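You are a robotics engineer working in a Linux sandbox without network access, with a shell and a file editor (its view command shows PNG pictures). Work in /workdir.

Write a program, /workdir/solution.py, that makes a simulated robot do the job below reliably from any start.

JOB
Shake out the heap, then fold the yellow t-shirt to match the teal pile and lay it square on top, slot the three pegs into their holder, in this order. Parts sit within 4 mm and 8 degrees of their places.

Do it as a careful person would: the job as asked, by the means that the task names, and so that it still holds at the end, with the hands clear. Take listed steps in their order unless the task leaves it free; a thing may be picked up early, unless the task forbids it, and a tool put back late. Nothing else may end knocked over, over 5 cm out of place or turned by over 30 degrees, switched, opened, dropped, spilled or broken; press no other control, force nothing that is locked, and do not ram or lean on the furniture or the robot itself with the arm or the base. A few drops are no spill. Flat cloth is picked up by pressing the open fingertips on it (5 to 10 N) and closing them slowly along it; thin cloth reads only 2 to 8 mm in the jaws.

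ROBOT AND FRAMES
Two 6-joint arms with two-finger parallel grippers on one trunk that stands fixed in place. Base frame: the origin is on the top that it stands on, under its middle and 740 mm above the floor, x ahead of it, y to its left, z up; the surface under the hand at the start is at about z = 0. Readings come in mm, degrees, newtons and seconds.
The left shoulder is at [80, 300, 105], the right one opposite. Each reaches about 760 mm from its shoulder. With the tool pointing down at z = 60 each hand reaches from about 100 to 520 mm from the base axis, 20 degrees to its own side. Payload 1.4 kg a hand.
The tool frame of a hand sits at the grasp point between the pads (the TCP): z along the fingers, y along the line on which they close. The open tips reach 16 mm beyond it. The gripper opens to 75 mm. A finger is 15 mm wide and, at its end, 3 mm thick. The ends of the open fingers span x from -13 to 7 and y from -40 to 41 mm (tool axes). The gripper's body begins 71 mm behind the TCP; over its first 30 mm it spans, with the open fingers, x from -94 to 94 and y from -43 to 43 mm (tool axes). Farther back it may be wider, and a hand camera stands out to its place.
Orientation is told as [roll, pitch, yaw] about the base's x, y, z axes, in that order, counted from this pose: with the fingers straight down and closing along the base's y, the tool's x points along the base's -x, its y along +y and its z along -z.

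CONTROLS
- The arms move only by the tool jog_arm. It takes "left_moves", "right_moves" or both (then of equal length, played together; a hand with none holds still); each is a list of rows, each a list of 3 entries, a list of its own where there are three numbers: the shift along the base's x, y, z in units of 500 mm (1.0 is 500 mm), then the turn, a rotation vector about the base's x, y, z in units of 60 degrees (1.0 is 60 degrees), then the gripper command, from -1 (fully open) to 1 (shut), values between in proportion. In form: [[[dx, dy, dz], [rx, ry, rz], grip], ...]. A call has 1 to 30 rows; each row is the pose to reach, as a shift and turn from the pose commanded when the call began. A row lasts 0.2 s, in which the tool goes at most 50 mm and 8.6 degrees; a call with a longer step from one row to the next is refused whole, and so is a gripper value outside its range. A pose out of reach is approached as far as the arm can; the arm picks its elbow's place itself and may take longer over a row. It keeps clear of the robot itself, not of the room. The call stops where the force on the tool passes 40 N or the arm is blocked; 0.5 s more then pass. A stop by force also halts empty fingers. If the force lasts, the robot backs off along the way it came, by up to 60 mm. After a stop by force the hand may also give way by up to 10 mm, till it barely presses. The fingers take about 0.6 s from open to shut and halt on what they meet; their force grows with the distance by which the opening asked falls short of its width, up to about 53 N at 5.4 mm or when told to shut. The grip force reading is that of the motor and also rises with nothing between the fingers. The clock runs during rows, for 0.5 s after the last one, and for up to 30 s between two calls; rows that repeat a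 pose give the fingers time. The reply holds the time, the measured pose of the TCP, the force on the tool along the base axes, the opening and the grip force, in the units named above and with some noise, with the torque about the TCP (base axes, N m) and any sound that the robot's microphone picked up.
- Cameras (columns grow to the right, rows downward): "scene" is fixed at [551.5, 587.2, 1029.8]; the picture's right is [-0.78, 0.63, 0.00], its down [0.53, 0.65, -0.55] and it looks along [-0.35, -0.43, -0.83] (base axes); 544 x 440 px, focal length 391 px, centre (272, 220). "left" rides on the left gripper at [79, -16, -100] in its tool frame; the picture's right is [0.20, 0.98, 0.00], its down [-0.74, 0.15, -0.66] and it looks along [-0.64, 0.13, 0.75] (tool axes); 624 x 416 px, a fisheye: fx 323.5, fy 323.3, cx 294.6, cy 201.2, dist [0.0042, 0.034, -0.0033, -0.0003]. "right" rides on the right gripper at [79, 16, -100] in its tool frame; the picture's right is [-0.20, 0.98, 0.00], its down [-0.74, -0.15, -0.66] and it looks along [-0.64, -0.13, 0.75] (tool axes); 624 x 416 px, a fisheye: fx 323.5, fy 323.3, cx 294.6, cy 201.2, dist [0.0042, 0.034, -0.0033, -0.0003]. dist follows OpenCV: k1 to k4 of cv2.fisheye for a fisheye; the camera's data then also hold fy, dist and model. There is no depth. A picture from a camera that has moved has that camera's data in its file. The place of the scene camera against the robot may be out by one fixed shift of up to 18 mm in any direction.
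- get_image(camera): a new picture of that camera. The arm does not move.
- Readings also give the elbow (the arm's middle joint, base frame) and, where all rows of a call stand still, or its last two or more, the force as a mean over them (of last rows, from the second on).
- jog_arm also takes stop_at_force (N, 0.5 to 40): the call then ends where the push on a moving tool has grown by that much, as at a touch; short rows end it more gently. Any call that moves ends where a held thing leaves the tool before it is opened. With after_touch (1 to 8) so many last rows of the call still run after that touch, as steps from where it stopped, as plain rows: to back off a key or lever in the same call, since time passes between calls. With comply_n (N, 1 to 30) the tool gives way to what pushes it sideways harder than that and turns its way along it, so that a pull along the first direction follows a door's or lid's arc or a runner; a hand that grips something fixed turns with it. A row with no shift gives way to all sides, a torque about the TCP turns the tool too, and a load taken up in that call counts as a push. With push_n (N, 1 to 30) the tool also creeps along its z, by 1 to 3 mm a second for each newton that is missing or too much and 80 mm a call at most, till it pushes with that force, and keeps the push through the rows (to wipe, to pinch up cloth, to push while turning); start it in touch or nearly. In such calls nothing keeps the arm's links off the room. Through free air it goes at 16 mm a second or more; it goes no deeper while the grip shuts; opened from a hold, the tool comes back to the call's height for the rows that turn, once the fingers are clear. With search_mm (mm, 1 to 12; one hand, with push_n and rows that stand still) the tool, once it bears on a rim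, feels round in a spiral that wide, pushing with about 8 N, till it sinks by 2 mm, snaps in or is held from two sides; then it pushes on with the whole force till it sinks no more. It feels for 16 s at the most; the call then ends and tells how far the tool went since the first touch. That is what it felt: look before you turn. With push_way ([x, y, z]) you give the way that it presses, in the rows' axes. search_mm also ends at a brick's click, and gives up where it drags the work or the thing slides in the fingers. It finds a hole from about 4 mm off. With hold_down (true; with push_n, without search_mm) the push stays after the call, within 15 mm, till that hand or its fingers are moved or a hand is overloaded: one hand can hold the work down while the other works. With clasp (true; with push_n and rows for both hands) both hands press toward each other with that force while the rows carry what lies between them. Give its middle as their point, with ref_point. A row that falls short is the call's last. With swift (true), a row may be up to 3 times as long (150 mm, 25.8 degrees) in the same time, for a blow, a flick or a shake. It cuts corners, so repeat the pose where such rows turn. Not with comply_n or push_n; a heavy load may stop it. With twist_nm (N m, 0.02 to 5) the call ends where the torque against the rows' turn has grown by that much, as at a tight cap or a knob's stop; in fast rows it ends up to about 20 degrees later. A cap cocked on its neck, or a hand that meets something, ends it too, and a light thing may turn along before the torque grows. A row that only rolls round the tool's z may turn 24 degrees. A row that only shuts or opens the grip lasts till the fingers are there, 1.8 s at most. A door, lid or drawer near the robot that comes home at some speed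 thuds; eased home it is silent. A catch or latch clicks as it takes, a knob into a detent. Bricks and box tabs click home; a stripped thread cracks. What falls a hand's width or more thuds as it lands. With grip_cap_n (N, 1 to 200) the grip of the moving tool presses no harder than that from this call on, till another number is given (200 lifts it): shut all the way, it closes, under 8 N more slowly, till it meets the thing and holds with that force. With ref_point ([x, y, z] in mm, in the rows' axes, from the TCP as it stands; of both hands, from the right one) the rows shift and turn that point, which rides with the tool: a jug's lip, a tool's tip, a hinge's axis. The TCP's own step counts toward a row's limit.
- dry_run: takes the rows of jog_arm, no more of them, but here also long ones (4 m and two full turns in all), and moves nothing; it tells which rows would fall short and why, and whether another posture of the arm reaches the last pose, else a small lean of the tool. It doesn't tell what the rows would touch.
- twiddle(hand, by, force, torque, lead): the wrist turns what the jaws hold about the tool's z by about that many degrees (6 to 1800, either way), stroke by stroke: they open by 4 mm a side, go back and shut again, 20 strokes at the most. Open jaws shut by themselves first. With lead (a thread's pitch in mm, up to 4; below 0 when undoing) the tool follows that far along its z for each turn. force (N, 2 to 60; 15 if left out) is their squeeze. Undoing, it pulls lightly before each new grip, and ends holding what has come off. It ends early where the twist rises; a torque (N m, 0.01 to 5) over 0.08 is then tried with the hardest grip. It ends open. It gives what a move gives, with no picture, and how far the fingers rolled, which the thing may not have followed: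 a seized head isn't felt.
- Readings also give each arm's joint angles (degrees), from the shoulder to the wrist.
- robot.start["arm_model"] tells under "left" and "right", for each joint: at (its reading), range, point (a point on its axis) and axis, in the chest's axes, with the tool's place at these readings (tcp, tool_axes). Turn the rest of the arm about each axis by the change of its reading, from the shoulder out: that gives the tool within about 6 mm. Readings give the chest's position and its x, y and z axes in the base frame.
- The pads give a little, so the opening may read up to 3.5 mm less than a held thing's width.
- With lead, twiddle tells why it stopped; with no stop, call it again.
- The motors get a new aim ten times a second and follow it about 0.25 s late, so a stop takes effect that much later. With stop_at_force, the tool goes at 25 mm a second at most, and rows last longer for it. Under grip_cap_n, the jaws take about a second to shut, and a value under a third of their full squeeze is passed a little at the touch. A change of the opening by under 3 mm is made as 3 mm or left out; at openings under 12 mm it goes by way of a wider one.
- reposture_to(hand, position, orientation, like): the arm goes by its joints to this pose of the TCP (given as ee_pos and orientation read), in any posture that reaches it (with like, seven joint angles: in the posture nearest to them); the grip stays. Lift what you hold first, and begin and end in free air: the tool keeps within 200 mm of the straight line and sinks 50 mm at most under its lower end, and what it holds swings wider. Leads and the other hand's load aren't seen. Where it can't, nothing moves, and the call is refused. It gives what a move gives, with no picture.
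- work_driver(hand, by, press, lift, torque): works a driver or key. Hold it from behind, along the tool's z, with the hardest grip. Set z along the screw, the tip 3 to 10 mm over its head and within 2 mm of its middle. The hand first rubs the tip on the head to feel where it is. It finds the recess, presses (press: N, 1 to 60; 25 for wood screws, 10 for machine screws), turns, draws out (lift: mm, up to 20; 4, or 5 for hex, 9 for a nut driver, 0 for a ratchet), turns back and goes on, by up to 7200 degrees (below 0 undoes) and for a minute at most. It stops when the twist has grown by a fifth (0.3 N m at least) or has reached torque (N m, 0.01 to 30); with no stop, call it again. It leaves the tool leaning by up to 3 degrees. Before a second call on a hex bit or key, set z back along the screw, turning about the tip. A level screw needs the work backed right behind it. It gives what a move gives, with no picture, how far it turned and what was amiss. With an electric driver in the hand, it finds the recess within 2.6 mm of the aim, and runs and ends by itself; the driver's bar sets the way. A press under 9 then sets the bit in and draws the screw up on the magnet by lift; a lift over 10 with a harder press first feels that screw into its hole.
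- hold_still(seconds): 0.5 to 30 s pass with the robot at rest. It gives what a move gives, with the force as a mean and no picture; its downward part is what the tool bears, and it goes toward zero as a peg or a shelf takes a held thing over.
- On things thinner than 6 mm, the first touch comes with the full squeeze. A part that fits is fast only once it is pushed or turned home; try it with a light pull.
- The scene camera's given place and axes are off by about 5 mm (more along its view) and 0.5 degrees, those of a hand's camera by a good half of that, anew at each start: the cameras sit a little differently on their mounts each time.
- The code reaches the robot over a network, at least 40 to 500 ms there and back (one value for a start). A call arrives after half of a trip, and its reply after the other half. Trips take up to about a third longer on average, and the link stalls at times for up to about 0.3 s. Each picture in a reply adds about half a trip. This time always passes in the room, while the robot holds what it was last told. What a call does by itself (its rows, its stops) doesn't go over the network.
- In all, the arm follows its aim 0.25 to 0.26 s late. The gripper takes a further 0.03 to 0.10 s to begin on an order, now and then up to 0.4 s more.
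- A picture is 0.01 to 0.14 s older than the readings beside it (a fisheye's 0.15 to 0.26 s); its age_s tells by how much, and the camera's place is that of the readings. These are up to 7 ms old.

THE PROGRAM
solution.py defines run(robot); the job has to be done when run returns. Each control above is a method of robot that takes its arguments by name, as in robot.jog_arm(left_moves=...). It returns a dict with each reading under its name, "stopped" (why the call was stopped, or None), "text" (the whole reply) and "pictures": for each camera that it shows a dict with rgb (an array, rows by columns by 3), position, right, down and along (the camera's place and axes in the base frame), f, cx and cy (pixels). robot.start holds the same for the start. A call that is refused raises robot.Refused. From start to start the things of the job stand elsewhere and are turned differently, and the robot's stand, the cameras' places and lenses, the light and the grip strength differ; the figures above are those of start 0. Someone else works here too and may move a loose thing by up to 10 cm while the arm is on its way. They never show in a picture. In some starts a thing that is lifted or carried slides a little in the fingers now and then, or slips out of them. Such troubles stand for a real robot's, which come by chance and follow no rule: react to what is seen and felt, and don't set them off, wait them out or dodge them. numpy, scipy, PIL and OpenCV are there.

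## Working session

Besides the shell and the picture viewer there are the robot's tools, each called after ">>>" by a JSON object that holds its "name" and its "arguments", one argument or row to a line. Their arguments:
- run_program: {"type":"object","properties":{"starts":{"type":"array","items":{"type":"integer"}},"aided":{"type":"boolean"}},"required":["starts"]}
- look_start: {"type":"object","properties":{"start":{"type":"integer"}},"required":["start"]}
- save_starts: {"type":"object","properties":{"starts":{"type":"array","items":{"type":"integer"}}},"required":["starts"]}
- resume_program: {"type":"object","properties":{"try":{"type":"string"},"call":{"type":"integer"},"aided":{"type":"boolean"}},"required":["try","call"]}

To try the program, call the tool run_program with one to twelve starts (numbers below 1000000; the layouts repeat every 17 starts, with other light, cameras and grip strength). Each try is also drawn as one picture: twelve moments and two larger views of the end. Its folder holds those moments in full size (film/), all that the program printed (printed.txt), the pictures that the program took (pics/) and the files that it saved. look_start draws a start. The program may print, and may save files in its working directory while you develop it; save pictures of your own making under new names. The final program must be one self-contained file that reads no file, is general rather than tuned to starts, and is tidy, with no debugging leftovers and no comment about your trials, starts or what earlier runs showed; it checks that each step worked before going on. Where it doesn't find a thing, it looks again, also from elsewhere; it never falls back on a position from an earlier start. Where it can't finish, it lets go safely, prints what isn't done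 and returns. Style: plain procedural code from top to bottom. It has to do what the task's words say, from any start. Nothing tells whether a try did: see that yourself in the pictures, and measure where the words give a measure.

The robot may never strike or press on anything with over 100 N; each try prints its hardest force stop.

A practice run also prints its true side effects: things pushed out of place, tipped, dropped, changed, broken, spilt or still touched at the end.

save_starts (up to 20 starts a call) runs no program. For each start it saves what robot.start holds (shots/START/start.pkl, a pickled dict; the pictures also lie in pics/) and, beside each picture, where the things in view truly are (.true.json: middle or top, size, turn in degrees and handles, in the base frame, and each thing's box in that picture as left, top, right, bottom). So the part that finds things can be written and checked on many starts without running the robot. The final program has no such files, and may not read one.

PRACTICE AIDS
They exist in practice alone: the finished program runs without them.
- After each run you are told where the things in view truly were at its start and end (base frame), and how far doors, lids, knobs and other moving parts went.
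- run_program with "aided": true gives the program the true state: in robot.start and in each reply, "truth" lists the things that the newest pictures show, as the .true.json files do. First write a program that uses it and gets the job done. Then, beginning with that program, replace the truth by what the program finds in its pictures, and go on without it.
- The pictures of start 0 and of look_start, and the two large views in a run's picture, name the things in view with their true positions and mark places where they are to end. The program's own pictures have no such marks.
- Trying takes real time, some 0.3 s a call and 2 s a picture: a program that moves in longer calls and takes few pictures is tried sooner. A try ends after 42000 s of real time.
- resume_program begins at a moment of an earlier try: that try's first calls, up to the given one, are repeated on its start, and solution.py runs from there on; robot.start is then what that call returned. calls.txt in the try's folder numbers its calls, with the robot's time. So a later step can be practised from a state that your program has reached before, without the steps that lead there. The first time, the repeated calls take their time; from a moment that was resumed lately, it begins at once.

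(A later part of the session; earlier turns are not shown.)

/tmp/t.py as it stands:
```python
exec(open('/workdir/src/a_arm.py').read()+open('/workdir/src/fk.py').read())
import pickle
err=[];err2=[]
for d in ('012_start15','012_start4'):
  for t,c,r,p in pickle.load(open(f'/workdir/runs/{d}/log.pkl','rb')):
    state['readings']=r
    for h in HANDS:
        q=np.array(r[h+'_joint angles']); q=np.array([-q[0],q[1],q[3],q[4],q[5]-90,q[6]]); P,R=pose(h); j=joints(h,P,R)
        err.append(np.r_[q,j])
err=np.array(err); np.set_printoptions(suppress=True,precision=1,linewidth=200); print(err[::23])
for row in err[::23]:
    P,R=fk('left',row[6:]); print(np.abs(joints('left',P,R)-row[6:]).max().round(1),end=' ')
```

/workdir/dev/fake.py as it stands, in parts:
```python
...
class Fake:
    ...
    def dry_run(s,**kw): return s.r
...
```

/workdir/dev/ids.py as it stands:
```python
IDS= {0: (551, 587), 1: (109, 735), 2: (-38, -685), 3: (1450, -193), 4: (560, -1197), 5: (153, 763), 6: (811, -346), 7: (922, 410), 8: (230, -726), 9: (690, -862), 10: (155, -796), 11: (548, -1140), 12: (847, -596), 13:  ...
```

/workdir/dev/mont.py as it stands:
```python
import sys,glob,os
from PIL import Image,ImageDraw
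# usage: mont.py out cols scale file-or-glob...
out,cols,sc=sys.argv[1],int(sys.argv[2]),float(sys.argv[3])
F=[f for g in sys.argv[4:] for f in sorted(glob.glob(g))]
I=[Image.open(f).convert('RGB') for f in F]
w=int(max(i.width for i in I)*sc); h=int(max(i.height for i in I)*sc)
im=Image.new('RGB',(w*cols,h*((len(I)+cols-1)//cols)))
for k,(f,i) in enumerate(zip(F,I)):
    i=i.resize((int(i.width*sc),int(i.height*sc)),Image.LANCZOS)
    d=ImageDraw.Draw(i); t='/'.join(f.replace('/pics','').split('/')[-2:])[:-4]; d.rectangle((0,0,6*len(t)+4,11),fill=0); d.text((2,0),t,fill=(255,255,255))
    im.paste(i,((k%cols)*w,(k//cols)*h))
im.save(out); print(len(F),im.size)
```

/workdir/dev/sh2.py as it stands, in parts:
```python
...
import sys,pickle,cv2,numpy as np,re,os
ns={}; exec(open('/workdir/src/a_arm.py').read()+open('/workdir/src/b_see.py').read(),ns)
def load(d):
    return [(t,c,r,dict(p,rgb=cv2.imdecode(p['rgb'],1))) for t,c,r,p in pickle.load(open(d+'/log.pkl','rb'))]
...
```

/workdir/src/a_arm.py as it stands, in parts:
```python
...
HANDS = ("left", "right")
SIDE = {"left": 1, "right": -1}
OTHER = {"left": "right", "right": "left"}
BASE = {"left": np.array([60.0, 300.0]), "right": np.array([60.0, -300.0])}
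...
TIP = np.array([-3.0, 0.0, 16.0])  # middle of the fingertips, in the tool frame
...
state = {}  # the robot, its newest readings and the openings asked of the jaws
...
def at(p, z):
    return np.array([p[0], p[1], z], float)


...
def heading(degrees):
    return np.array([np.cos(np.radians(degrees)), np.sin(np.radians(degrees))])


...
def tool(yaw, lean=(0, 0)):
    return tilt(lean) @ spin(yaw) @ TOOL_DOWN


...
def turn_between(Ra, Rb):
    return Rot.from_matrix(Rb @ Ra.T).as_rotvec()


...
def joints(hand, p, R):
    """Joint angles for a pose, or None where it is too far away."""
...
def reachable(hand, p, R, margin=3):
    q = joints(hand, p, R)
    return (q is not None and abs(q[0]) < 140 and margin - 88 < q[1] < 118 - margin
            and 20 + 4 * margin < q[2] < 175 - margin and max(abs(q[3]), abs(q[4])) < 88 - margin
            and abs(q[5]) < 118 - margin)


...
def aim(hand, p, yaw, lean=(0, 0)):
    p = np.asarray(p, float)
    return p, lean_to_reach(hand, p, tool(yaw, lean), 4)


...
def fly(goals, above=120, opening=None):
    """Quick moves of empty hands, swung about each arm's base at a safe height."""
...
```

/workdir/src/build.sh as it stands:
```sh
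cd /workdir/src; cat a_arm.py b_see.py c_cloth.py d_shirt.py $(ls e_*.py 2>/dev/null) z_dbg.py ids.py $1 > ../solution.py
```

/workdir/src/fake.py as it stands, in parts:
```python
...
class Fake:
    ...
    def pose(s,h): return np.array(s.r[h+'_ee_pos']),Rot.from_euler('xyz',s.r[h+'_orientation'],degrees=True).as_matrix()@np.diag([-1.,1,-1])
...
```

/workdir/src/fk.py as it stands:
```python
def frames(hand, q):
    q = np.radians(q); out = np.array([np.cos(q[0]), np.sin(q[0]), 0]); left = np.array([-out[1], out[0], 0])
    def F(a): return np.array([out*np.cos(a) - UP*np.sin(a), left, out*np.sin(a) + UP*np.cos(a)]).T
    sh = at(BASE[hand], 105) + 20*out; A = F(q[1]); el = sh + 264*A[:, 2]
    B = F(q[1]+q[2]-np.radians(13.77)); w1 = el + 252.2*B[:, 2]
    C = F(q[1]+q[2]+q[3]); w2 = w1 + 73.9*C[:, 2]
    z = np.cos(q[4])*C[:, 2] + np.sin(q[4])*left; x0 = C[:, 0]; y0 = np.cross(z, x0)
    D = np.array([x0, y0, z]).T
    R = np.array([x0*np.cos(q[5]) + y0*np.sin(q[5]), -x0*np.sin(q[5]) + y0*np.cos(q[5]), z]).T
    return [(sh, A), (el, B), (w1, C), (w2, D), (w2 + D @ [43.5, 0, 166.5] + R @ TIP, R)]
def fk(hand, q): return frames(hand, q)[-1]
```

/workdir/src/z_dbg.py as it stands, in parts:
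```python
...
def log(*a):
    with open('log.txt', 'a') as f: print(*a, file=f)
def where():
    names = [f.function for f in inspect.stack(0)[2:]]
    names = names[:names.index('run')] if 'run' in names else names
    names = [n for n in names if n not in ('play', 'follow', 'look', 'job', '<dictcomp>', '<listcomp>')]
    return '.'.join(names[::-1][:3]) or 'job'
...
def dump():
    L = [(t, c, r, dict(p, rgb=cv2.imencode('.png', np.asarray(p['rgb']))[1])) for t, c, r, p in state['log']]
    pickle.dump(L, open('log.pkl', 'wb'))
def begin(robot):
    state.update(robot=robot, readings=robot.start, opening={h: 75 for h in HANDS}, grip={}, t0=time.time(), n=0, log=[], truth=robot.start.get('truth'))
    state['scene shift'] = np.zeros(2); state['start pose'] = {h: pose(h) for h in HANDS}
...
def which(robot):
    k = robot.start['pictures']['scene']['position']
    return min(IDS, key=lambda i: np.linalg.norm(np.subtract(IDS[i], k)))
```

```bash
cd /workdir/src; sed -i 's/w2 + D @ \[43.5, 0, 166.5\] + R @ TIP/w2 + R @ (TIP + [43.5, 0, 166.5])/' fk.py; python3 /tmp/t.py | tail -1
cat > job13.py <<'E'
def sample(rng, h, centre=None):
    while True:
        if centre is None: p = np.array([rng.uniform(60, 330), SIDE[h]*rng.uniform(-300, 150), rng.choice([rng.uniform(0, 80), rng.uniform(0, 450)])])
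        else: p = centre + np.array([rng.normal(0, 70), SIDE[h]*rng.uniform(-30, 110), rng.normal(0, 10)])
        R = tool(rng.uniform(-180, 180), heading(rng.uniform(0, 360))*rng.choice([rng.uniform(0, 30), rng.uniform(0, 80)]))
        if reachable(h, p, R, 4): return joints(h, p, R)
def run(robot):
    begin(robot); rng = np.random.default_rng(which(robot)); out = []
    fly({h: aim(h, at([300, SIDE[h]*330], 330), 0, (30, 0)) for h in HANDS}, 300, [10, 40, 75][which(robot) % 3])
    q0 = {h: joints(h, *pose(h)) for h in HANDS}
    while time.time() - state['t0'] < 330:
        if rng.random() < .3: h = HANDS[rng.integers(2)]; goal = {h: sample(rng, h)}
        else:
            c = np.array([rng.uniform(170, 520), rng.uniform(-230, 230), rng.choice([20, 20, rng.uniform(20, 400)])])
            try: goal = {h: sample2(rng, h, c) for h in HANDS}
            except ValueError: continue
        ts = np.r_[np.linspace(0, .5, 7)[1:], np.linspace(.5, 1, 25)[1:]]
        Q = {h: q0[h] + (g - q0[h])*ts[:, None] for h, g in goal.items()}
        moves = {}
        for h in Q:
            p0, R0 = pose(h)
            moves[h+'_moves'] = [[((p - R@TIP - p0 + R0@TIP)/500).tolist(), (np.degrees(turn_between(R0, R))/60).tolist(), 1 - state['opening'][h]/37.5] for p, R in (fk(h, q) for q in Q[h])]
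        try: text = robot.dry_run(**moves)['text']
        except robot.Refused as e: text = 'REFUSED ' + str(e)
        out.append((Q, q0, state['opening']['left'], text))
    pickle.dump(out, open('dry.pkl', 'wb')); print(len(out))
def sample2(rng, h, c):
    for _ in range(60):
        p = c + np.array([rng.normal(0, 70), SIDE[h]*rng.uniform(-10, 110), rng.normal(0, 10)])
        R = tool(rng.uniform(-180, 180), heading(rng.uniform(0, 360))*rng.choice([rng.uniform(0, 30), rng.uniform(0, 80)]))
        if reachable(h, p, R, 4): return joints(h, p, R)
    raise ValueError
E
cat fk.py job13.py > /tmp/j.py; sh build.sh /tmp/j.py; cat ids.py | cut -c1-200
```

```text
0.0 0.0 0.0 0.0 0.0 0.0 0.0 0.0 0.0 0.0 0.0 0.0 0.0 IDS={0: [552, 587, 1030], 1: [109, 735, 852], 2: [-39, -686, 968], 3: [1451, -193, 932], 4: [560, -1198, 948], 5: [154, 763, 827], 6: [812, -346, 1042], 7: [922, 410, 882], 8: [230, -727, 996], 9: [69
```

>>> {"name": "run_program", "arguments": {
  "starts": [1,2,3,4,5,6]
}}

```text
start 1: the program ran to its end; ended at 109 s after 301 calls; force stops 0; side effects: none; picture: runs/013_start1/film.png
truly, at the start (base frame, mm): yellow t-shirt middle [347.0, 174.0, 33.0], its own corners (two of the hem, then the upper outer ends) [[412.0, 177.0, 2.0], [357.0, 179.0, 1.0], [319.0, 272.0, 1.0], [404.0, 96.0, 6.0]], the middle of its top edge [265.0, 180.0, 2.0], 20% lying open; peg holder middle [500.0, -392.0, 8.0], turned 86.0 degrees; red peg middle [501.0, -587.0, 17.0], turned 93.0 degrees; red peg middle [498.0, -540.0, 17.0], turned 93.0 degrees; red peg middle [496.0, -493.0, 17.0], turned 93.0 degrees; folded teal t-shirt middle [275.0, -494.0, 39.0], turned 96.0 degrees; folded teal t-shirt middle [274.0, -501.0, 18.0],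 turned 93.0 degrees; laundry board middle [278.0, -497.0, 4.0], turned 95.0 degrees; checked napkin middle [223.0, -722.0, 25.0], its own corners [[254.0, -725.0, 1.0], [195.0, -649.0, 5.0], [148.0, -725.0, 39.0], [313.0, -754.0, 2.0]], 20% lying open; clothes peg board middle [498.0, -540.0, 4.0], turned 93.0 degrees
truly, at the end (base frame, mm): yellow t-shirt middle [347.0, 174.0, 33.0], its own corners (two of the hem, then the upper outer ends) [[412.0, 177.0, 2.0], [357.0, 179.0, 1.0], [319.0, 272.0, 1.0], [404.0, 96.0, 6.0]], the middle of its top edge [265.0, 180.0, 2.0], 20% lying open; peg holder middle [500.0, -392.0, 8.0], turned 86.0 degrees; red peg middle [501.0, -587.0, 17.0], turned 93.0 degrees; red peg middle [498.0, -540.0, 17.0], turned 93.0 degrees; red peg middle [496.0, -493.0, 17.0], turned 93.0 degrees; folded teal t-shirt middle [275.0, -494.0, 39.0], turned 96.0 degrees; folded teal t-shirt middle [274.0, -501.0, 18.0], turned 93.0 degrees; laundry board middle [278.0, -497.0, 4.0], turned 95.0 degrees
300

start 2: the program ran to its end; ended at 105 s after 335 calls; force stops 0; side effects: none; picture: runs/013_start2/film.png
truly, at the start (base frame, mm): yellow t-shirt middle [357.0, 186.0, 33.0], its own corners (two of the hem, then the upper outer ends) [[292.0, 183.0, 2.0], [347.0, 181.0, 1.0], [385.0, 88.0, 1.0], [300.0, 264.0, 6.0]], the middle of its top edge [439.0, 180.0, 2.0], 20% lying open; peg holder middle [494.0, -391.0, 8.0], turned 91.0 degrees; red peg middle [490.0, -585.0, 17.0], turned 87.0 degrees; red peg middle [493.0, -538.0, 17.0], turned 87.0 degrees; red peg middle [495.0, -491.0, 17.0], turned 87.0 degrees; folded teal t-shirt middle [284.0, -519.0, 39.0], turned 90.0 degrees; folded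 teal t-shirt middle [285.0, -522.0, 18.0], turned 88.0 degrees; laundry board middle [287.0, -522.0, 4.0], turned 89.0 degrees; checked napkin middle [223.0, -722.0, 25.0], its own corners [[254.0, -725.0, 1.0], [195.0, -649.0, 5.0], [148.0, -725.0, 39.0], [313.0, -754.0, 2.0]], 20% lying open; clothes peg board middle [493.0, -538.0, 4.0], turned 87.0 degrees
truly, at the end (base frame, mm): yellow t-shirt middle [357.0, 186.0, 33.0], its own corners (two of the hem, then the upper outer ends) [[292.0, 183.0, 2.0], [347.0, 181.0, 1.0], [385.0, 88.0, 1.0], [300.0, 264.0, 6.0]], the middle of its top edge [439.0, 180.0, 2.0], 20% lying open; peg holder middle [494.0, -391.0, 8.0], turned 91.0 degrees; red peg middle [490.0, -585.0, 17.0], turned 87.0 degrees; red peg middle [493.0, -538.0, 17.0], turned 87.0 degrees; red peg middle [495.0, -491.0, 17.0], turned 87.0 degrees; folded teal t-shirt middle [284.0, -519.0, 39.0], turned 90.0 degrees; folded teal t-shirt middle [285.0, -522.0, 18.0], turned 88.0 degrees; laundry board middle [287.0, -522.0, 4.0], turned 89.0 degrees; clothes peg board middle [493.0, -538.0, 4.0], turned 87.0 degrees
334

start 3: the program ran to its end; ended at 81 s after 476 calls; force stops 0; side effects: none; picture: runs/013_start3/film.png
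truly, at the start (base frame, mm): yellow t-shirt middle [357.0, 186.0, 33.0], its own corners (two of the hem, then the upper outer ends) [[292.0, 183.0, 2.0], [347.0, 181.0, 1.0], [385.0, 88.0, 1.0], [300.0, 264.0, 6.0]], the middle of its top edge [439.0, 180.0, 2.0], 20% lying open; peg holder middle [493.0, -392.0, 8.0], turned 84.0 degrees; red peg middle [497.0, -587.0, 17.0], turned 90.0 degrees; red peg middle [497.0, -540.0, 17.0], turned 90.0 degrees; red peg middle [497.0, -493.0, 17.0], turned 90.0 degrees; folded teal t-shirt middle [282.0, -498.0, 39.0], turned 91.0 degrees; folded teal t-shirt middle [284.0, -501.0, 18.0], turned 89.0 degrees; laundry board middle [285.0, -501.0, 4.0], turned 90.0 degrees; checked napkin middle [223.0, -722.0, 25.0], its own corners [[254.0, -725.0, 1.0], [195.0, -649.0, 5.0], [148.0, -725.0, 39.0], [313.0, -754.0, 2.0]], 20% lying open; clothes peg board middle [497.0, -540.0, 4.0], turned 90.0 degrees; goods board middle [282.0, 325.0, -236.0], turned 90.0 degrees; seeder beak board middle [257.0, -625.0, -232.0], turned 90.0 degrees; cup board middle [337.0, 130.0, -225.0], turned 90.0 degrees; seeder cover board middle [257.0, -365.0, -230.0], turned 90.0 degrees
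truly, at the end (base frame, mm): yellow t-shirt middle [357.0, 186.0, 33.0], its own corners (two of the hem, then the upper outer ends) [[292.0, 183.0, 2.0], [347.0, 181.0, 1.0], [385.0, 88.0, 1.0], [300.0, 264.0, 6.0]], the middle of its top edge [439.0, 180.0, 2.0], 20% lying open; peg holder middle [493.0, -392.0, 8.0], turned 84.0 degrees; red peg middle [497.0, -587.0, 17.0], turned 90.0 degrees; red peg middle [497.0, -540.0, 17.0], turned 90.0 degrees; red peg middle [497.0, -493.0, 17.0], turned 90.0 degrees; folded teal t-shirt middle [282.0, -498.0, 39.0], turned 91.0 degrees; folded teal t-shirt middle [284.0, -501.0, 18.0], turned 89.0 degrees; laundry board middle [285.0, -501.0, 4.0], turned 90.0 degrees; clothes peg board middle [497.0, -540.0, 4.0], turned 90.0 degrees
475

start 4: the program ran to its end; ended at 71 s after 531 calls; force stops 0; side effects: none; picture: runs/013_start4/film.png
truly, at the start (base frame, mm): yellow t-shirt middle [347.0, 174.0, 33.0], its own corners (two of the hem, then the upper outer ends) [[412.0, 177.0, 2.0], [357.0, 179.0, 1.0], [319.0, 272.0, 1.0], [404.0, 96.0, 6.0]], the middle of its top edge [265.0, 180.0, 2.0], 20% lying open; peg holder middle [497.0, -395.0, 8.0], turned 90.0 degrees; red peg middle [499.0, -588.0, 17.0], turned 90.0 degrees; red peg middle [499.0, -541.0, 17.0], turned 90.0 degrees; red peg middle [499.0, -494.0, 17.0], turned 90.0 degrees; folded teal t-shirt middle [277.0, -469.0, 39.0], turned 95.0 degrees; folded teal t-shirt middle [276.0, -475.0, 18.0], turned 93.0 degrees; laundry board middle [280.0, -471.0, 4.0], turned 94.0 degrees; checked napkin middle [223.0, -722.0, 25.0], its own corners [[254.0, -725.0, 1.0], [195.0, -649.0, 5.0], [148.0, -725.0, 39.0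], [313.0, -754.0, 2.0]], 20% lying open; clothes peg board middle [499.0, -541.0, 4.0], turned 90.0 degrees
truly, at the end (base frame, mm): yellow t-shirt middle [347.0, 174.0, 33.0], its own corners (two of the hem, then the upper outer ends) [[412.0, 177.0, 2.0], [357.0, 179.0, 1.0], [319.0, 272.0, 1.0], [404.0, 96.0, 6.0]], the middle of its top edge [265.0, 180.0, 2.0], 20% lying open; peg holder middle [497.0, -395.0, 8.0], turned 90.0 degrees; red peg middle [499.0, -588.0, 17.0], turned 90.0 degrees; red peg middle [499.0, -541.0, 17.0], turned 90.0 degrees; red peg middle [499.0, -494.0, 17.0], turned 90.0 degrees; folded teal t-shirt middle [277.0, -469.0, 39.0], turned 95.0 degrees; folded teal t-shirt middle [276.0, -475.0, 18.0], turned 93.0 degrees; laundry board middle [280.0, -471.0, 4.0], turned 94.0 degrees; clothes peg board middle [499.0, -541.0, 4.0], turned 90.0 degrees
530

start 5: the program ran to its end; ended at 86 s after 461 calls; force stops 0; side effects: none; picture: runs/013_start5/film.png
truly, at the start (base frame, mm): yellow t-shirt middle [357.0, 186.0, 33.0], its own corners (two of the hem, then the upper outer ends) [[292.0, 183.0, 2.0], [347.0, 181.0, 1.0], [385.0, 88.0, 1.0], [300.0, 264.0, 6.0]], the middle of its top edge [439.0, 180.0, 2.0], 20% lying open; peg holder middle [497.0, -395.0, 8.0], turned 90.0 degrees; red peg middle [505.0, -593.0, 17.0], turned 95.0 degrees; red peg middle [500.0, -546.0, 17.0], turned 95.0 degrees; red peg middle [496.0, -500.0, 17.0], turned 95.0 degrees; folded teal t-shirt middle [282.0, -486.0, 39.0], turned 89.0 degrees; folded teal t-shirt middle [284.0, -488.0, 18.0], turned 87.0 degrees; laundry board middle [285.0, -489.0, 4.0], turned 88.0 degrees; checked napkin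 middle [223.0, -722.0, 25.0], its own corners [[254.0, -725.0, 1.0], [195.0, -649.0, 5.0], [148.0, -725.0, 39.0], [313.0, -754.0, 2.0]], 20% lying open; clothes peg board middle [500.0, -546.0, 4.0], turned 95.0 degrees
truly, at the end (base frame, mm): yellow t-shirt middle [357.0, 186.0, 33.0], its own corners (two of the hem, then the upper outer ends) [[292.0, 183.0, 2.0], [347.0, 181.0, 1.0], [385.0, 88.0, 1.0], [300.0, 264.0, 6.0]], the middle of its top edge [439.0, 180.0, 2.0], 20% lying open; peg holder middle [497.0, -395.0, 8.0], turned 90.0 degrees; red peg middle [505.0, -593.0, 17.0], turned 95.0 degrees; red peg middle [500.0, -546.0, 17.0], turned 95.0 degrees; red peg middle [496.0, -500.0, 17.0], turned 95.0 degrees; folded teal t-shirt middle [282.0, -486.0, 39.0], turned 89.0 degrees; folded teal t-shirt middle [284.0, -488.0, 18.0], turned 87.0 degrees; laundry board middle [285.0, -489.0, 4.0], turned 88.0 degrees
460

start 6: the program ran to its end; ended at 97 s after 355 calls; force stops 0; side effects: none; picture: runs/013_start6/film.png
truly, at the start (base frame, mm): yellow t-shirt middle [357.0, 186.0, 33.0], its own corners (two of the hem, then the upper outer ends) [[292.0, 183.0, 2.0], [347.0, 181.0, 1.0], [385.0, 88.0, 1.0], [300.0, 264.0, 6.0]], the middle of its top edge [439.0, 180.0, 2.0], 20% lying open; peg holder middle [497.0, -395.0, 8.0], turned 90.0 degrees; red peg middle [497.0, -587.0, 17.0], turned 90.0 degrees; red peg middle [497.0, -540.0, 17.0], turned 90.0 degrees; red peg middle [497.0, -493.0, 17.0], turned 90.0 degrees; folded teal t-shirt middle [287.0, -481.0, 39.0], turned 87.0 degrees; folded teal t-shirt middle [288.0, -481.0, 18.0], turned 85.0 degrees; laundry board middle [289.0, -484.0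, 4.0], turned 86.0 degrees; checked napkin middle [223.0, -722.0, 25.0], its own corners [[254.0, -725.0, 1.0], [195.0, -649.0, 5.0], [148.0, -725.0, 39.0], [313.0, -754.0, 2.0]], 20% lying open; clothes peg board middle [497.0, -540.0, 4.0], turned 90.0 degrees
truly, at the end (base frame, mm): yellow t-shirt middle [357.0, 186.0, 33.0], its own corners (two of the hem, then the upper outer ends) [[292.0, 183.0, 2.0], [347.0, 181.0, 1.0], [385.0, 88.0, 1.0], [300.0, 264.0, 6.0]], the middle of its top edge [439.0, 180.0, 2.0], 20% lying open; peg holder middle [497.0, -395.0, 8.0], turned 90.0 degrees; red peg middle [497.0, -587.0, 17.0], turned 90.0 degrees; red peg middle [497.0, -540.0, 17.0], turned 90.0 degrees; red peg middle [497.0, -493.0, 17.0], turned 90.0 degrees; folded teal t-shirt middle [287.0, -481.0, 39.0], turned 87.0 degrees; folded teal t-shirt middle [288.0, -481.0, 18.0], turned 85.0 degrees; laundry board middle [289.0, -484.0, 4.0], turned 86.0 degrees
354
```

```bash
cd /workdir/runs; python3 - <<'E'
import pickle,glob,re,collections
D=sum([pickle.load(open(f,'rb')) for f in sorted(glob.glob('013_*/dry.pkl'))],[])
print(len(D))
for d in D[:7]: print(d[3][:330].replace('\n',' // '),'\n')
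print(collections.Counter(re.sub(r'[\d.]+','N',m) for d in D for m in re.findall(r'\(row \d+: ([^;]*);',d[3])).most_common(), sum('REFUSED' in d[3] for d in D))
E
```

```text
2453
every row is in reach 

every row is in reach 

left hand would fall short: row 21, 22, 23 (row 21: the arm would meet the other arm; short by 4.0 mm and 1.0 degrees; another posture of the arm reaches the last pose) // right hand would fall short: row 23 (row 23: the arm would meet the other arm; short by 7.0 mm and 1.0 degrees; another posture of the arm reaches the last pose) 

every row is in reach 

right hand would fall short: row 28, 29, 30 (row 28: joint 6 at its end (1 is at the shoulder); short by 7.0 mm and 147.0 degrees; another posture of the arm reaches the last pose) 

left hand would fall short: row 30 (row 30: the arm would meet the other arm; short by 16.0 mm and 4.0 degrees; another posture of the arm reaches the last pose) 

every row is in reach 

[('the arm would meet the other arm', 721), ("the arm would meet the robot's body", 158), ('joint N at its end (N is at the shoulder)', 24)] 0
```

```bash
cd /workdir/dev; cat > fitcol.py <<'E'
import pickle,glob,re
exec(open('/workdir/src/a_arm.py').read()+open('/workdir/src/fk.py').read())
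D=sum([pickle.load(open(f,'rb')) for f in sorted(glob.glob('/workdir/runs/013_*/dry.pkl'))],[])
S=[] # (qL,qR,w,kind) kind 0 ok,1 arm,2 bodyL,3 bodyR
for Q,q0,w,t in D:
    ms=[(int(m[1]),m[2],m[0],float(m[3])) for m in re.findall(r'(left|right) hand would fall short: [^(]*\(row (\d+): ([^;]*); short by ([\d.]+)',t)]
    g=lambda i:[Q[h][i] if h in Q else q0[h] for h in HANDS]
    k=min(ms)[0]-1 if ms else 30
    for i in {k-1,k-2,k-5}:
        if i>=0: S.append((*g(i),w,0))
    if ms:
        m=min(ms)
        if 'other' in m[1]: S.append((*g(k),w,1))
        elif 'body' in m[1]: S.append((*g(k),w,2+HANDS.index(m[2])))
kind=np.array([s[3] for s in S]); W=np.array([s[2] for s in S],float)
Fr=[[frames(h,s[j]) for s in S] for j,h in enumerate(HANDS)]
O=np.array([[[f[0] for f in x] for x in a] for a in Fr]); A=np.array([[[f[1] for f in x] for x in a] for a in Fr])
A[1,...,1]*=-1
sp=[(0,0,0,z,40,0) for z in(90,180,264)]+[(1,0,0,z,35,0) for z in(60,120,180,220,252)]+[(2,0,0,35,35,0),(2,0,0,74,35,0),(2,40,0,74,30,0),(2,-40,0,74,25,0),(3,0,0,45,35,0)]
sp+=[(4,3,0,-5,8,1),(4,3,0,-5,8,-1),(4,3,8,-35,15,1),(4,3,-8,-35,15,-1),(4,3,20,-65,22,1),(4,3,-20,-65,22,-1)]
sp+=[(4,x,y,-105,22,0) for x in(-75,-25,25,75) for y in(-25,25)]+[(4,85,-16,-118,25,0),(4,0,0,-145,35,0),(4,40,0,-150,25,0)]
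sp=np.array(sp,float); li=sp[:,0].astype(int); C=sp[:,1:4].copy(); Rr=sp[:,4].copy(); fs=sp[:,5]; C0=C.copy();R0=Rr.copy()
pole=np.array([45.,35.,100.])
def ev(C,Rr,pole,idx):
    loc=C[None]+ (fs[None]*W[idx,None]/2)[...,None]*np.array([0,1,0]); Aa=A[:,idx][:,:,li]
    P=O[:,idx][:,:,li]+np.einsum('hnkij,nkj->hnki',Aa,loc)
    d=P[0][:,:,None]-P[1][:,None]; n=np.linalg.norm(d,axis=-1); G=n-Rr[:,None]-Rr
    rad=np.linalg.norm(P[...,:2],axis=-1); B=rad-Rr-pole[0]
    return P,Aa,d,n,G,rad,B
m=np.zeros(C.size+len(Rr)+3); v=m.copy(); rng=np.random.default_rng(0); pole[0]=40
for it in range(1500):
    idx=rng.integers(len(S),size=400); P,Aa,d,n,G,rad,B=ev(C,Rr,pole,idx); gC=np.zeros_like(C); gR=np.zeros_like(Rr); gp=np.zeros(3); T=4 if it<700 else 2
    k=kind[idx]
    def dl(g,pos,neg): return np.where(pos,3/(1+np.exp(np.clip(-g/T,-30,30))),0)-np.where(neg,1/(1+np.exp(np.clip(g/T,-30,30))),0)
    g=G.min((1,2)); w=np.exp(-(G-g[:,None,None])/T); w/=w.sum((1,2),keepdims=True); w*=dl(g,k==1,k==0)[:,None,None]
    u=d/n[...,None]*w[...,None]
    gC+=np.einsum('nkij,nki->kj',Aa[0],u.sum(2))-np.einsum('nkij,nki->kj',Aa[1],u.sum(1)); gR-=w.sum((0,1))+w.sum((0,2))
    for h in(0,1):
        g=B[h].min(1); w=np.exp(-(B[h]-g[:,None])/T); w/=w.sum(1,keepdims=True); w*=dl(g,k==2+h,k==0)[:,None]
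        u=np.concatenate([P[h,...,:2]/rad[h][...,None],np.zeros(w.shape+(1,))],-1)*w[...,None]
        gC+=np.einsum('nkij,nki->kj',Aa[h],u); gR-=w.sum(0); gp[0]-=w.sum()
    gr=np.r_[(gC+.003*(C-C0)).ravel(),gR+.003*(Rr-R0),gp]; m=.9*m+.1*gr; v=.99*v+.01*gr**2; st=(.5 if it<1000 else .15)*m/(np.sqrt(v/(1-.99**(it+1)))+1e-6)
    C-=st[:C.size].reshape(-1,3); Rr-=st[C.size:-3]; pole-=st[-3:]
P,Aa,d,n,G,rad,B=ev(C,Rr,pole,np.arange(len(S))); g=G.min((1,2)); b=B.min(2)
pc=lambda x,p:np.percentile(x,p).round(1)
print('arm: ok',pc(g[kind==0],[.1,1,3,10]),'hit',pc(g[kind==1],[50,90,97,99.5]))
print('body: ok',pc(b.min(0)[kind==0],[.1,.5,1,3]),'hit',pc(np.r_[b[0][kind==2],b[1][kind==3]],[50,90,97,99.5]),pole)
use=np.bincount(np.array(np.unravel_index(G[kind==1].reshape((kind==1).sum(),-1).argmin(1),G.shape[1:])).ravel(),minlength=len(Rr))
ub=np.bincount(np.r_[B[0][kind==2].argmin(1),B[1][kind==3].argmin(1)],minlength=len(Rr))
for i in range(len(Rr)): print(li[i],C[i].round(),Rr[i].round(),fs[i],use[i],ub[i])
pickle.dump((li,C,Rr,fs,pole),open('col.pkl','wb'))
E
time python3 fitcol.py
```

```text
arm: ok [-33.5 -12.3  -3.9   4.8] hit [-3.9  5.5 12.1 19.1]
body: ok [-38.6 -19.2 -14.   -1. ] hit [  2.4 138.  183.1 197.4] [ 24.53057665  35.         100.        ]
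0 [-8.  5. 38.] 43.0 0.0 11 0
0 [  3.   1. 162.] 48.0 0.0 6 0
0 [-158. -100.  170.] 113.0 0.0 2 25
1 [-32. -31.  25.] 52.0 0.0 4 13
1 [ -3.  15. 120.] 15.0 0.0 0 3
1 [ -9. -13. 180.] 10.0 0.0 0 9
1 [  0.  -5. 239.] -3.0 0.0 0 0
1 [  3.   7. 254.] 5.0 0.0 0 0
2 [ -4. -39.  41.] 8.0 0.0 60 11
2 [ -9. -21.  90.] 4.0 0.0 26 0
2 [35. 12. 76.] -8.0 0.0 0 0
2 [-77.   0.  77.] 29.0 0.0 530 23
3 [ 11. -31.  52.] 12.0 0.0 34 6
4 [-12.   7.  29.] 7.0 1.0 8 0
4 [ 50. -80.  57.] 5.0 -1.0 3 13
4 [  1.   4. -31.] 3.0 1.0 1 0
4 [ 17. -23. -26.] 5.0 -1.0 6 1
4 [  5.  29. -59.] 2.0 1.0 1 0
4 [-22. -32. -64.] 3.0 -1.0 9 1
4 [-99. -48. -88.] 7.0 0.0 44 18
4 [-109.   58.  -93.] 9.0 0.0 40 12
4 [ -14.  -33. -119.] 1.0 0.0 3 0
4 [-14.  35. -93.] 9.0 0.0 9 0
4 [ 10. -34. -98.] 4.0 0.0 6 0
4 [  27.   29. -113.] 5.0 0.0 9 0
4 [ 60. -28. -89.] 1.0 0.0 8 0
4 [ 71.  18. -95.] -7.0 0.0 1 1
4 [  91.  -26. -132.] 8.0 0.0 53 11
4 [   8.    3. -169.] -3.0 0.0 5 0
4 [  62.  -26. -160.] -3.0 0.0 15 2
real	0m37.567s
user	0m36.743s
sys	0m1.020s
```

```bash
cd /workdir/dev; cat > /tmp/t.py <<'E'
src=open('/workdir/dev/fitcol.py').read().split('m=np.zeros')[0]; exec(src)
np.set_printoptions(suppress=True,precision=0,linewidth=200)
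n=0
for i in np.where(kind>=2)[0][::4]:
    h=kind[i]-2; s=np.array([1,SIDE[HANDS[h]],1])
    P,Aa,d,nn,G,rad,B=ev(C,Rr,np.array([45.]),np.array([i]))
    j=B[h,0].argmin()
    print(h,S[i][h]*np.array([s[1],1,1,1,s[1],s[1]]),'tip',O[h,i,4]*s,'w2',O[h,i,3]*s,'gap',B[h,0,j].round(),j,(P[h,0,j]*s))
E
python3 /tmp/t.py
```

```text
0 [-76.  15. 111.  70. -10. -70.] tip [52. 51. 28.] w2 [134.   8. 190.] gap -61.0 25 [  2.   5. 141.]
1 [ 22. -59. 148.  70. -18. -81.] tip [204. 256.  85.] w2 [119. 323. 237.] gap 174.0 1 [-65. 250. 197.]
1 [-79.  35. 107. -23.   5. -32.] tip [ 161. -267.    6.] w2 [ 142. -126.  127.] gap 37.0 4 [110.  39. 246.]
0 [-100.   -9.  153.  -34.   50.  -88.] tip [102. -94. 122.] w2 [ 16.  64. 176.] gap -64.0 28 [  9.  13. 155.]
0 [-86.  45.  86.  12.  25. 109.] tip [ 216. -263.    7.] w2 [  96. -173.  118.] gap 5.0 4 [ 84. -11. 238.]
0 [-84.  11. 111.  57.  12. -87.] tip [ 91. -12.  26.] w2 [ 94.  -9. 213.] gap -56.0 26 [ -5.   9. 113.]
1 [-33. -17. 148.  63. -29. -90.] tip [ 90. 132.  35.] w2 [185. 217. 171.] gap 78.0 26 [ 86. 117. 165.]
1 [-32. -15. 140.  71. -30.  84.] tip [130. 191.  28.] w2 [203. 212. 199.] gap 151.0 19 [138. 169. 157.]
1 [-95.  19. 121.  32.  49.  87.] tip [196. -45.  47.] w2 [ 33. -19. 136.] gap -45.0 7 [ 34.  -8. 209.]
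1 [-98.   3. 145.   7.  71. -52.] tip [184.  15.  37.] w2 [ 26.  54. 129.] gap -42.0 11 [ 21.  19. 147.]
0 [  6.  -9. 133.  72. -33.  41.] tip [186. 235.  55.] w2 [253. 319. 208.] gap 215.0 2 [ 37. 298. 366.]
1 [-88.  15.  99.  70.   3.  95.] tip [121. -18.  62.] w2 [ 73. -30. 242.] gap -24.0 19 [ 43.   3. 166.]
0 [-45. -40. 146.  39.  -0.  -5.] tip [209. 144.  63.] w2 [163. 197. 236.] gap 158.0 18 [165. 153. 117.]
1 [-86.  50.  61.  69.  15.  57.] tip [ 169. -146.    2.] w2 [  89. -172.  169.] gap -0.0 3 [ 77.  19. 267.]
0 [-91.  44. 104.  65.  68.  43.] tip [233.   0.  37.] w2 [ 52. -44.  58.] gap -25.0 4 [ 54.  11. 212.]
0 [-87.   5. 120.  46.  -3.  94.] tip [111. -17.  20.] w2 [ 77.  11. 201.] gap -21.0 20 [ 39. -25. 130.]
0 [ 14. -16. 141.  51. -51.  37.] tip [253. 217.  60.] w2 [243. 346. 195.] gap 202.0 2 [  9. 287. 359.]
1 [-91.  19. 111.  19.  39. -49.] tip [ 140. -133.   25.] w2 [ 51. -71. 177.] gap -27.0 6 [ 53.  -4. 255.]
0 [-97.   7. 130.  52.  27.  62.] tip [150.  80.  13.] w2 [ 31.  50. 154.] gap -41.0 11 [ 27.  11. 147.]
0 [-76.  13. 114.  45.  -3. -59.] tip [ 98. -28.   7.] w2 [140. -13. 188.] gap -56.0 27 [ 14.  -0. 123.]
0 [-86.  11. 108.  64.  -3.  54.] tip [105.  28.  40.] w2 [ 84.  -9. 222.] gap -29.0 19 [ 38.  -8. 147.]
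0 [-65. -49. 140.  53.  15.  -8.] tip [176. 152. 108.] w2 [107. 199. 275.] gap 124.0 18 [113. 154. 152.]
1 [ 34.   4. 133.  70. -41.  26.] tip [217. 278.  47.] w2 [239. 423. 164.] gap 241.0 0 [ 82. 315. 195.]
1 [-35. -47. 152.  65. -26. -88.] tip [ 88. 140.  61.] w2 [135. 248. 206.] gap 71.0 27 [ 65. 125. 204.]
0 [-75. -36. 141.  81.  16.  91.] tip [170. 234.  76.] w2 [ 88. 194. 239.] gap 114.0 11 [ 98. 155. 235.]
0 [ -3. -38. 156.  56. -17. -72.] tip [170. 203.  14.] w2 [169. 293. 177.] gap 140.0 26 [108. 177. 127.]
0 [-94. -10. 132.  42.  17. -20.] tip [85. 52. 35.] w2 [ 46.  67. 217.] gap -18.0 11 [ 43.  29. 228.]
1 [-72. -24. 139.  54.  36.  -3.] tip [210. 174.  72.] w2 [113. 133. 227.] gap 88.0 11 [125.  96. 235.]
1 [ 80.  14. 135.  63. -23.  32.] tip [129. 388. -12.] w2 [100. 518. 119.] gap 263.0 0 [ 67. 341. 192.]
1 [-41. -53. 134.  73.  -6.  20.] tip [149. 216. 116.] w2 [116. 251. 297.] gap 156.0 19 [128. 183. 242.]
1 [-73.  26. 139.  67.  35. -44.] tip [153. 278.  -2.] w2 [119. 112.  76.] gap 67.0 7 [136.  56. 121.]
0 [-84. -13. 146.  27.   4. 105.] tip [139.  32.   2.] w2 [ 82.  96. 168.] gap 6.0 20 [51. 52. 97.]
0 [-90.  26.  90.  35.  20. -87.] tip [  86. -204.   61.] w2 [  62. -117.  225.] gap -17.0 5 [ 62. -11. 305.]
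0 [-91.  18. 115.  72.  13.  78.] tip [137.  91.  15.] w2 [ 57.  10. 163.] gap -23.0 8 [ 57.  -7. 198.]
0 [-30. -43. 135.  67.  -3.  18.] tip [186. 230.  96.] w2 [157. 243. 280.] gap 192.0 19 [182. 184. 219.]
1 [-94. -11. 134.  35.  10.  89.] tip [109.  -6.  53.] w2 [ 43.  64. 213.] gap -46.0 20 [ 19.  10. 147.]
1 [-96.   3. 130.  75.  21. -37.] tip [ 91. 187.  37.] w2 [ 35.  82. 181.] gap -23.0 7 [ 32.  48. 246.]
1 [-81.  56.  47.  72.  18. 101.] tip [ 235. -197.   23.] w2 [ 137. -191.  182.] gap 27.0 3 [107.   5. 253.]
```

```bash
cd /workdir/dev; python3 - <<'E'
s=open('fitcol.py').read()
a=s.index('sp=[(0,0,0,z'); b=s.index('sp=np.array(sp,float)')
s=s[:a]+'''sp=[(0,0,0,150,40,0),(0,0,0,264,45,0),(1,0,0,65,32,0),(1,0,0,120,28,0),(1,0,0,175,28,0),(1,0,0,245,28,0),(2,0,0,55,35,0),(2,-65,0,74,38,0),(3,0,0,55,35,0)]
sp+=[(4,0,0,-15,18,0),(4,3,0,-85,42,0),(4,-85,-35,-95,20,0),(4,-85,35,-95,20,0),(4,75,-22,-120,28,0),(4,70,25,-100,15,0),(4,-45,0,-100,35,0)]
'''+s[b:]
s=s.replace("kind=np.array([s[3] for s in S])","""own=lambda q:q[2]>127 and q[3]>20 and q[2]+.35*q[3]>150
def far(h,q): return np.linalg.norm(fk(h,q)[0][:2]-BASE[OTHER[h]])<190
print('own rule: ok flagged',np.mean([own(s[0]) or own(s[1]) for s in S if s[3]==0]).round(3))
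S=[s for s in S if not(s[3]>=2 and (own(s[s[3]-2]) or far(HANDS[s[3]-2],s[s[3]-2])))]
kind=np.array([s[3] for s in S])""").replace('.003*','.03*')
open('fitcol.py','w').write(s)
E
time python3 fitcol.py
```

```text
own rule: ok flagged 0.095
arm: ok [-28.4 -15.2  -6.3   5.2] hit [-6.   6.6 18.1 39.4]
body: ok [-24.1 -10.2  -2.7  14.6] hit [-2.9 33.5 54.5 86.3] [ 14.39697852  35.         100.        ]
0 [  7.  -1. 137.] 51.0 0.0 17 0
0 [  1. -14. 262.] 60.0 0.0 5 1
1 [-2. -6. 71.] 39.0 0.0 0 3
1 [  1.   3. 119.] 19.0 0.0 0 0
1 [ -1.  -7. 177.] 20.0 0.0 1 5
1 [ -5. -19. 267.] 20.0 0.0 20 7
2 [  1. -25.  49.] 18.0 0.0 73 8
2 [-78.   1.  79.] 30.0 0.0 526 11
3 [  7. -13.  36.] 19.0 0.0 52 3
4 [ 13. -11.  -6.] 11.0 0.0 8 1
4 [  8.  -7. -83.] 20.0 0.0 15 0
4 [-81. -40. -92.] 14.0 0.0 62 13
4 [-92.  31. -91.] 7.0 0.0 25 7
4 [  81.  -23. -135.] 12.0 0.0 84 10
4 [ 67.  26. -98.] 2.0 0.0 2 1
4 [ -45.   -2. -102.] 12.0 0.0 4 0
real	0m15.393s
user	0m15.141s
sys	0m0.433s
```

```bash
cd /workdir/runs; python3 - <<'E'
import cv2,numpy as np,glob
a=cv2.imread('012_start15/v065_survey.look_down_left.jpg'); b=cv2.imread('012_start15/v057_drop_collar.let_go_left.jpg')
im=np.hstack([a[100:],b[100:]]); im=cv2.resize(im,None,fx=1.3,fy=1.3,interpolation=cv2.INTER_CUBIC)
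im=(255*(im/255.)**.7).astype(np.uint8)
c=cv2.imread('012_start15/v143_stack_left.jpg'); d=cv2.imread('012_start15/v161_stack.let_go_left.jpg')
im2=cv2.resize(np.hstack([c,d]),None,fx=1.3,fy=1.3,interpolation=cv2.INTER_CUBIC); im2=(255*(im2/255.)**.7).astype(np.uint8)
cv2.imwrite('/tmp/a.jpg',np.vstack([im,im2]))
E
```

```text
(no output)
```

View /tmp/a.jpg

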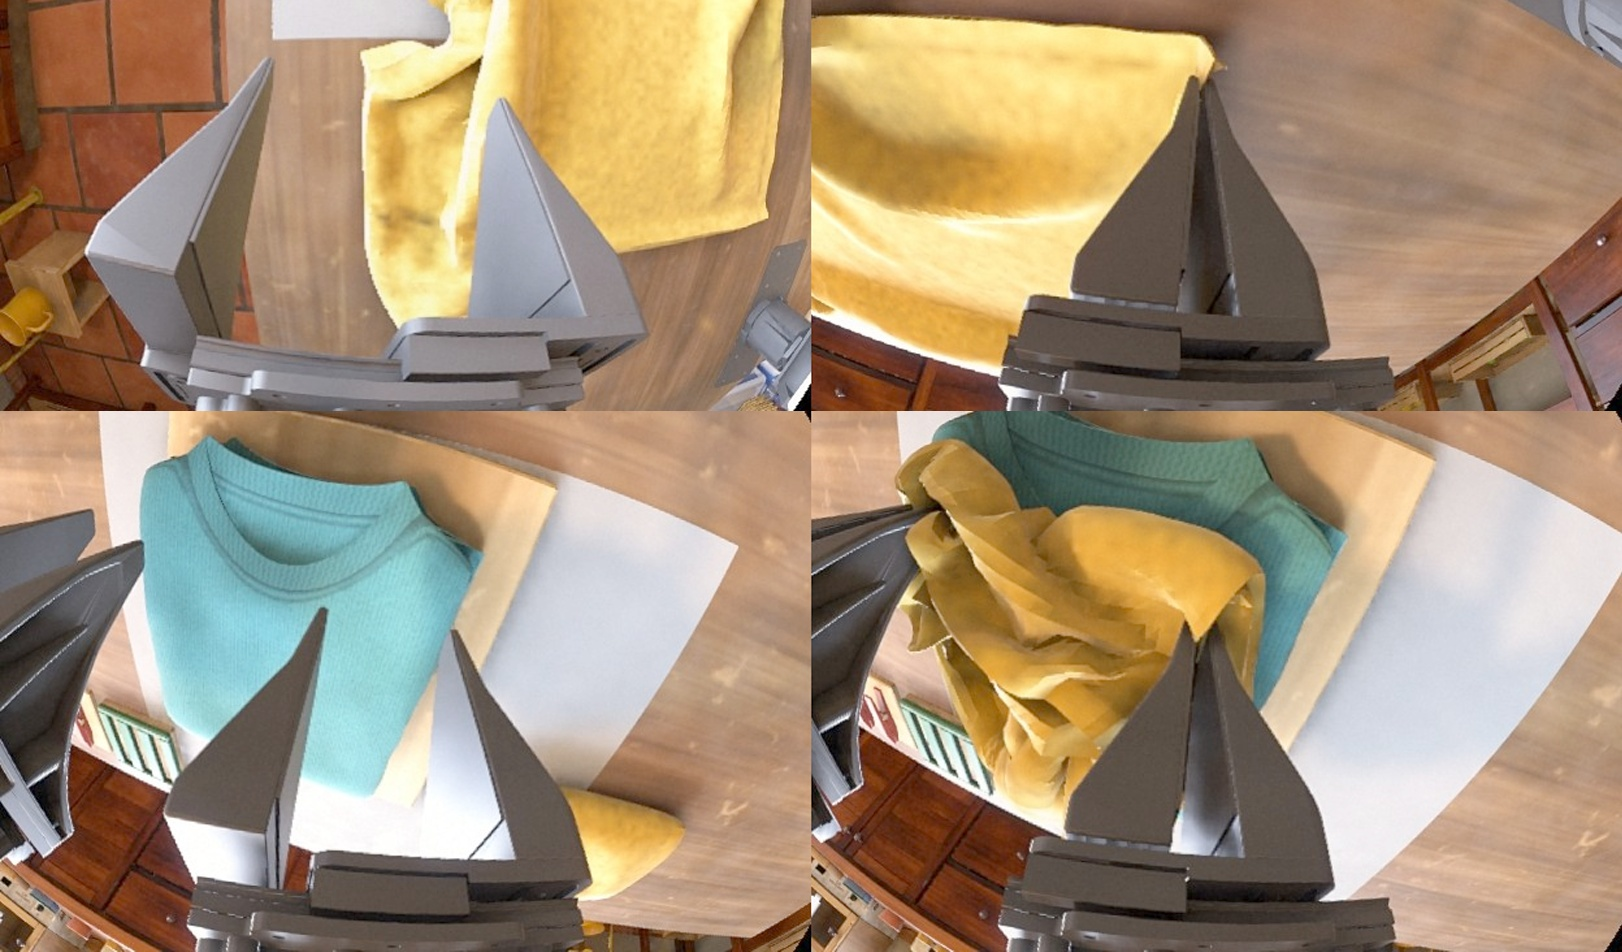

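```bash
cd /workdir/dev; cat > /tmp/t.py <<'E'
import sys; sys.path.insert(0,'/workdir/dev'); from sh2 import *
from scipy.optimize import least_squares
L={r['n']:(r,p) for t,c,r,p in load('/workdir/runs/012_start15')}
def fit(obs,sg):
    def res(X):
        e=[]
        for n,u,v in obs:
            r,p=L[n]; ns['state']['readings']=r; P,R=ns['pose']('left'); w=r['left_grip_width']
            q=P+R@(X+[0,sg*w/2,0]-ns['TIP']); a,b=ns['project'](p,q); e+=[a-u,b-v]
        return e
    s=least_squares(res,[0,0,0.]); print(s.x.round(1),np.abs(s.fun).max().round(1))
f=lambda n,u,v:(n,(u%811)/1.3,v/1.3+100 if v<411 else (v-411)/1.3)
fit([f(65,88,253),f(57,1073,285),f(143,166,818),f(161,1068,822)],-1)
fit([f(65,270,58),f(57,1195,77),f(143,325,608),f(161,1188,624)],-1)
fit([f(65,503,98),f(57,1208,82),f(143,455,630),f(161,1210,632)],1)
fit([f(65,626,267),f(57,1316,268),f(143,580,820),f(161,1322,812)],1)
fit([f(65,178,272),f(57,1178,303),f(143,268,835),f(161,1172,845)],-1)
E
python3 /tmp/t.py
```

```text
[  4.2 -24.  -63.1] 5.9
[ 4.5 -0.3 14.2] 3.2
[7.7 1.8 8.4] 5.1
[  6.3  25.6 -54.4] 5.6
[  4.7  -3.4 -63.8] 2.4
```

```bash
cd /workdir/runs; python3 - <<'E'
import re,glob
for d in sorted(glob.glob('012_*')):
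    L=open(d+'/log.txt').read().split('\n'); last={}; out=[]
    for l in L:
        if l.startswith('#'): tag=l.split()[1]
        m=re.match(r'\s+(left|right) \[(.*?)\] err \[(.*?)\] \[(.*?)\] F \[(.*?)\] w (.*)',l)
        if m:
            h=m[1]; p=list(map(float,m[2].split())); F=eval(m[5]); w=float(m[6])
            if 'pinch' in tag and w<8 and h in last and last[h][2]>20 and p[2]<15: out.append('%s%s z %.0f>%.0f F %.0f>%.0f w%.1f%s'%(tag[0],h[0],last[h][0],p[2],last[h][1],F[2],w,' MISS' if w<.8 else ''))
            last[h]=(p[2],F[2],w)
    print(d[9:],' | '.join(out))
E
```

```text
1 tl z 6>3 F 1>6 w1.4 | tr z 10>5 F 1>6 w1.2 | dl z 4>2 F 2>7 w1.7 | dr z 5>1 F 1>9 w2.6 | fl z 7>8 F 23>4 w1.4 | fr z 9>7 F 3>7 w3.2 | fr z 6>4 F 13>2 w1.7 | fl z 8>7 F 9>6 w2.6
13 tl z 5>2 F 2>3 w1.9
15 tl z 6>2 F 1>4 w1.5 | tr z 8>5 F -1>6 w1.9 | dl z 4>0 F 2>7 w0.0 MISS | dr z 4>1 F 0>8 w2.0 | dl z 7>2 F 2>8 w1.9 | fr z 7>2 F 2>8 w3.1 | fl z 14>12 F 5>6 w1.6 | fl z 8>10 F 23>3 w2.6 | fr z 9>7 F 6>6 w2.4 | fl z 11>6 F 2>7 w1.8 | fr z 4>4 F 3>6 w4.0 | sl z 9>5 F 1>7 w5.8 | sr z 6>5 F 6>7 w3.3
16 tl z 6>2 F 2>8 w2.4 | tr z 9>8 F 7>7 w1.9 | dl z 5>3 F 2>6 w0.3 MISS | dr z 6>1 F 0>4 w1.6 | dl z 6>3 F 1>10 w2.7
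18 tl z 6>1 F 2>10 w1.9 | tr z 6>5 F 0>6 w1.7 | dl z 7>2 F 1>4 w0.0 MISS | dr z 7>3 F 2>10 w1.9 | dl z 7>3 F 2>8 w2.1
21 tl z 5>2 F 1>9 w1.3 | dl z 5>1 F 2>11 w2.2 | dr z 5>2 F 2>9 w2.0 | fr z 8>6 F 14>3 w0.0 MISS | fl z 8>5 F 5>5 w2.7 | fr z 5>1 F 0>10 w2.7
25 tl z 5>1 F 1>7 w2.1 | tr z 8>4 F 0>8 w1.4
30 tl z 4>1 F 1>9 w2.3 | tr z 13>14 F 12>7 w2.0 | dl z 6>2 F 2>5 w2.0 | dr z 6>3 F 1>9 w2.0
32 tl z 6>2 F 1>8 w2.2 | tr z 7>6 F 1>5 w1.8 | dl z 4>1 F 2>10 w1.5 | dr z 5>2 F 2>10 w0.0 MISS | dr z 6>2 F 1>9 w2.5 | fr z 5>4 F 2>6 w3.2 | fl z 10>10 F 8>6 w3.2
33 tl z 6>2 F 1>10 w2.6 | tr z 8>8 F 12>6 w3.0 | dl z 7>3 F 1>8 w2.8 | dr z 7>3 F 1>11 w2.2 | fl z 16>10 F -0>2 w2.0
4 tl z 7>3 F 2>5 w1.4 | tr z 11>14 F 13>5 w1.8 | dl z 7>3 F 2>7 w1.9 | dr z 7>2 F 1>10 w1.8 | fr z 10>10 F 15>5 w1.3 | fl z 7>6 F 3>6 w1.9
8 tl z 6>2 F 1>5 w1.4 | tr z 6>4 F 6>7 w2.2
```

```bash
cd /workdir/runs; python3 ../dev/mont.py /tmp/a.jpg 4 0.72 '012_start*/v*drop_collar_scene*' ; ls 006_start1 | head -40 | tr '\n' ' '
```

```text
8 (1564, 632)
calls.txt film film.png log.pkl log.txt pics printed.txt solution.py v002_heap-over_left.jpg v003_heap-over_right.jpg v005_heap-down_left.jpg v006_heap-down_right.jpg v017_hang_scene.jpg v019_tolay_scene.jpg v021_first-held_left.jpg v022_first-held_right.jpg v025_first-off_left.jpg v026_first-off_right.jpg v028_it0_scene.jpg v030_hem-over_left.jpg v031_hem-over_right.jpg v033_hem-down_left.jpg v034_hem-down_right.jpg v037_hang2_scene.jpg v039_tolay_scene.jpg v041_hem-held_left.jpg v042_hem-held_right.jpg v045_hem-off_left.jpg v046_hem-off_right.jpg v048_flat_scene.jpg v050_collar_left.jpg v052_side-over_left.jpg v053_side-over_right.jpg v055_side-down_left.jpg v056_side-down_right.jpg v059_side-held_left.jpg v060_side-held_right.jpg v063_side-off_left.jpg v064_side-off_right.jpg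 v066_side_scene.jpg 
```

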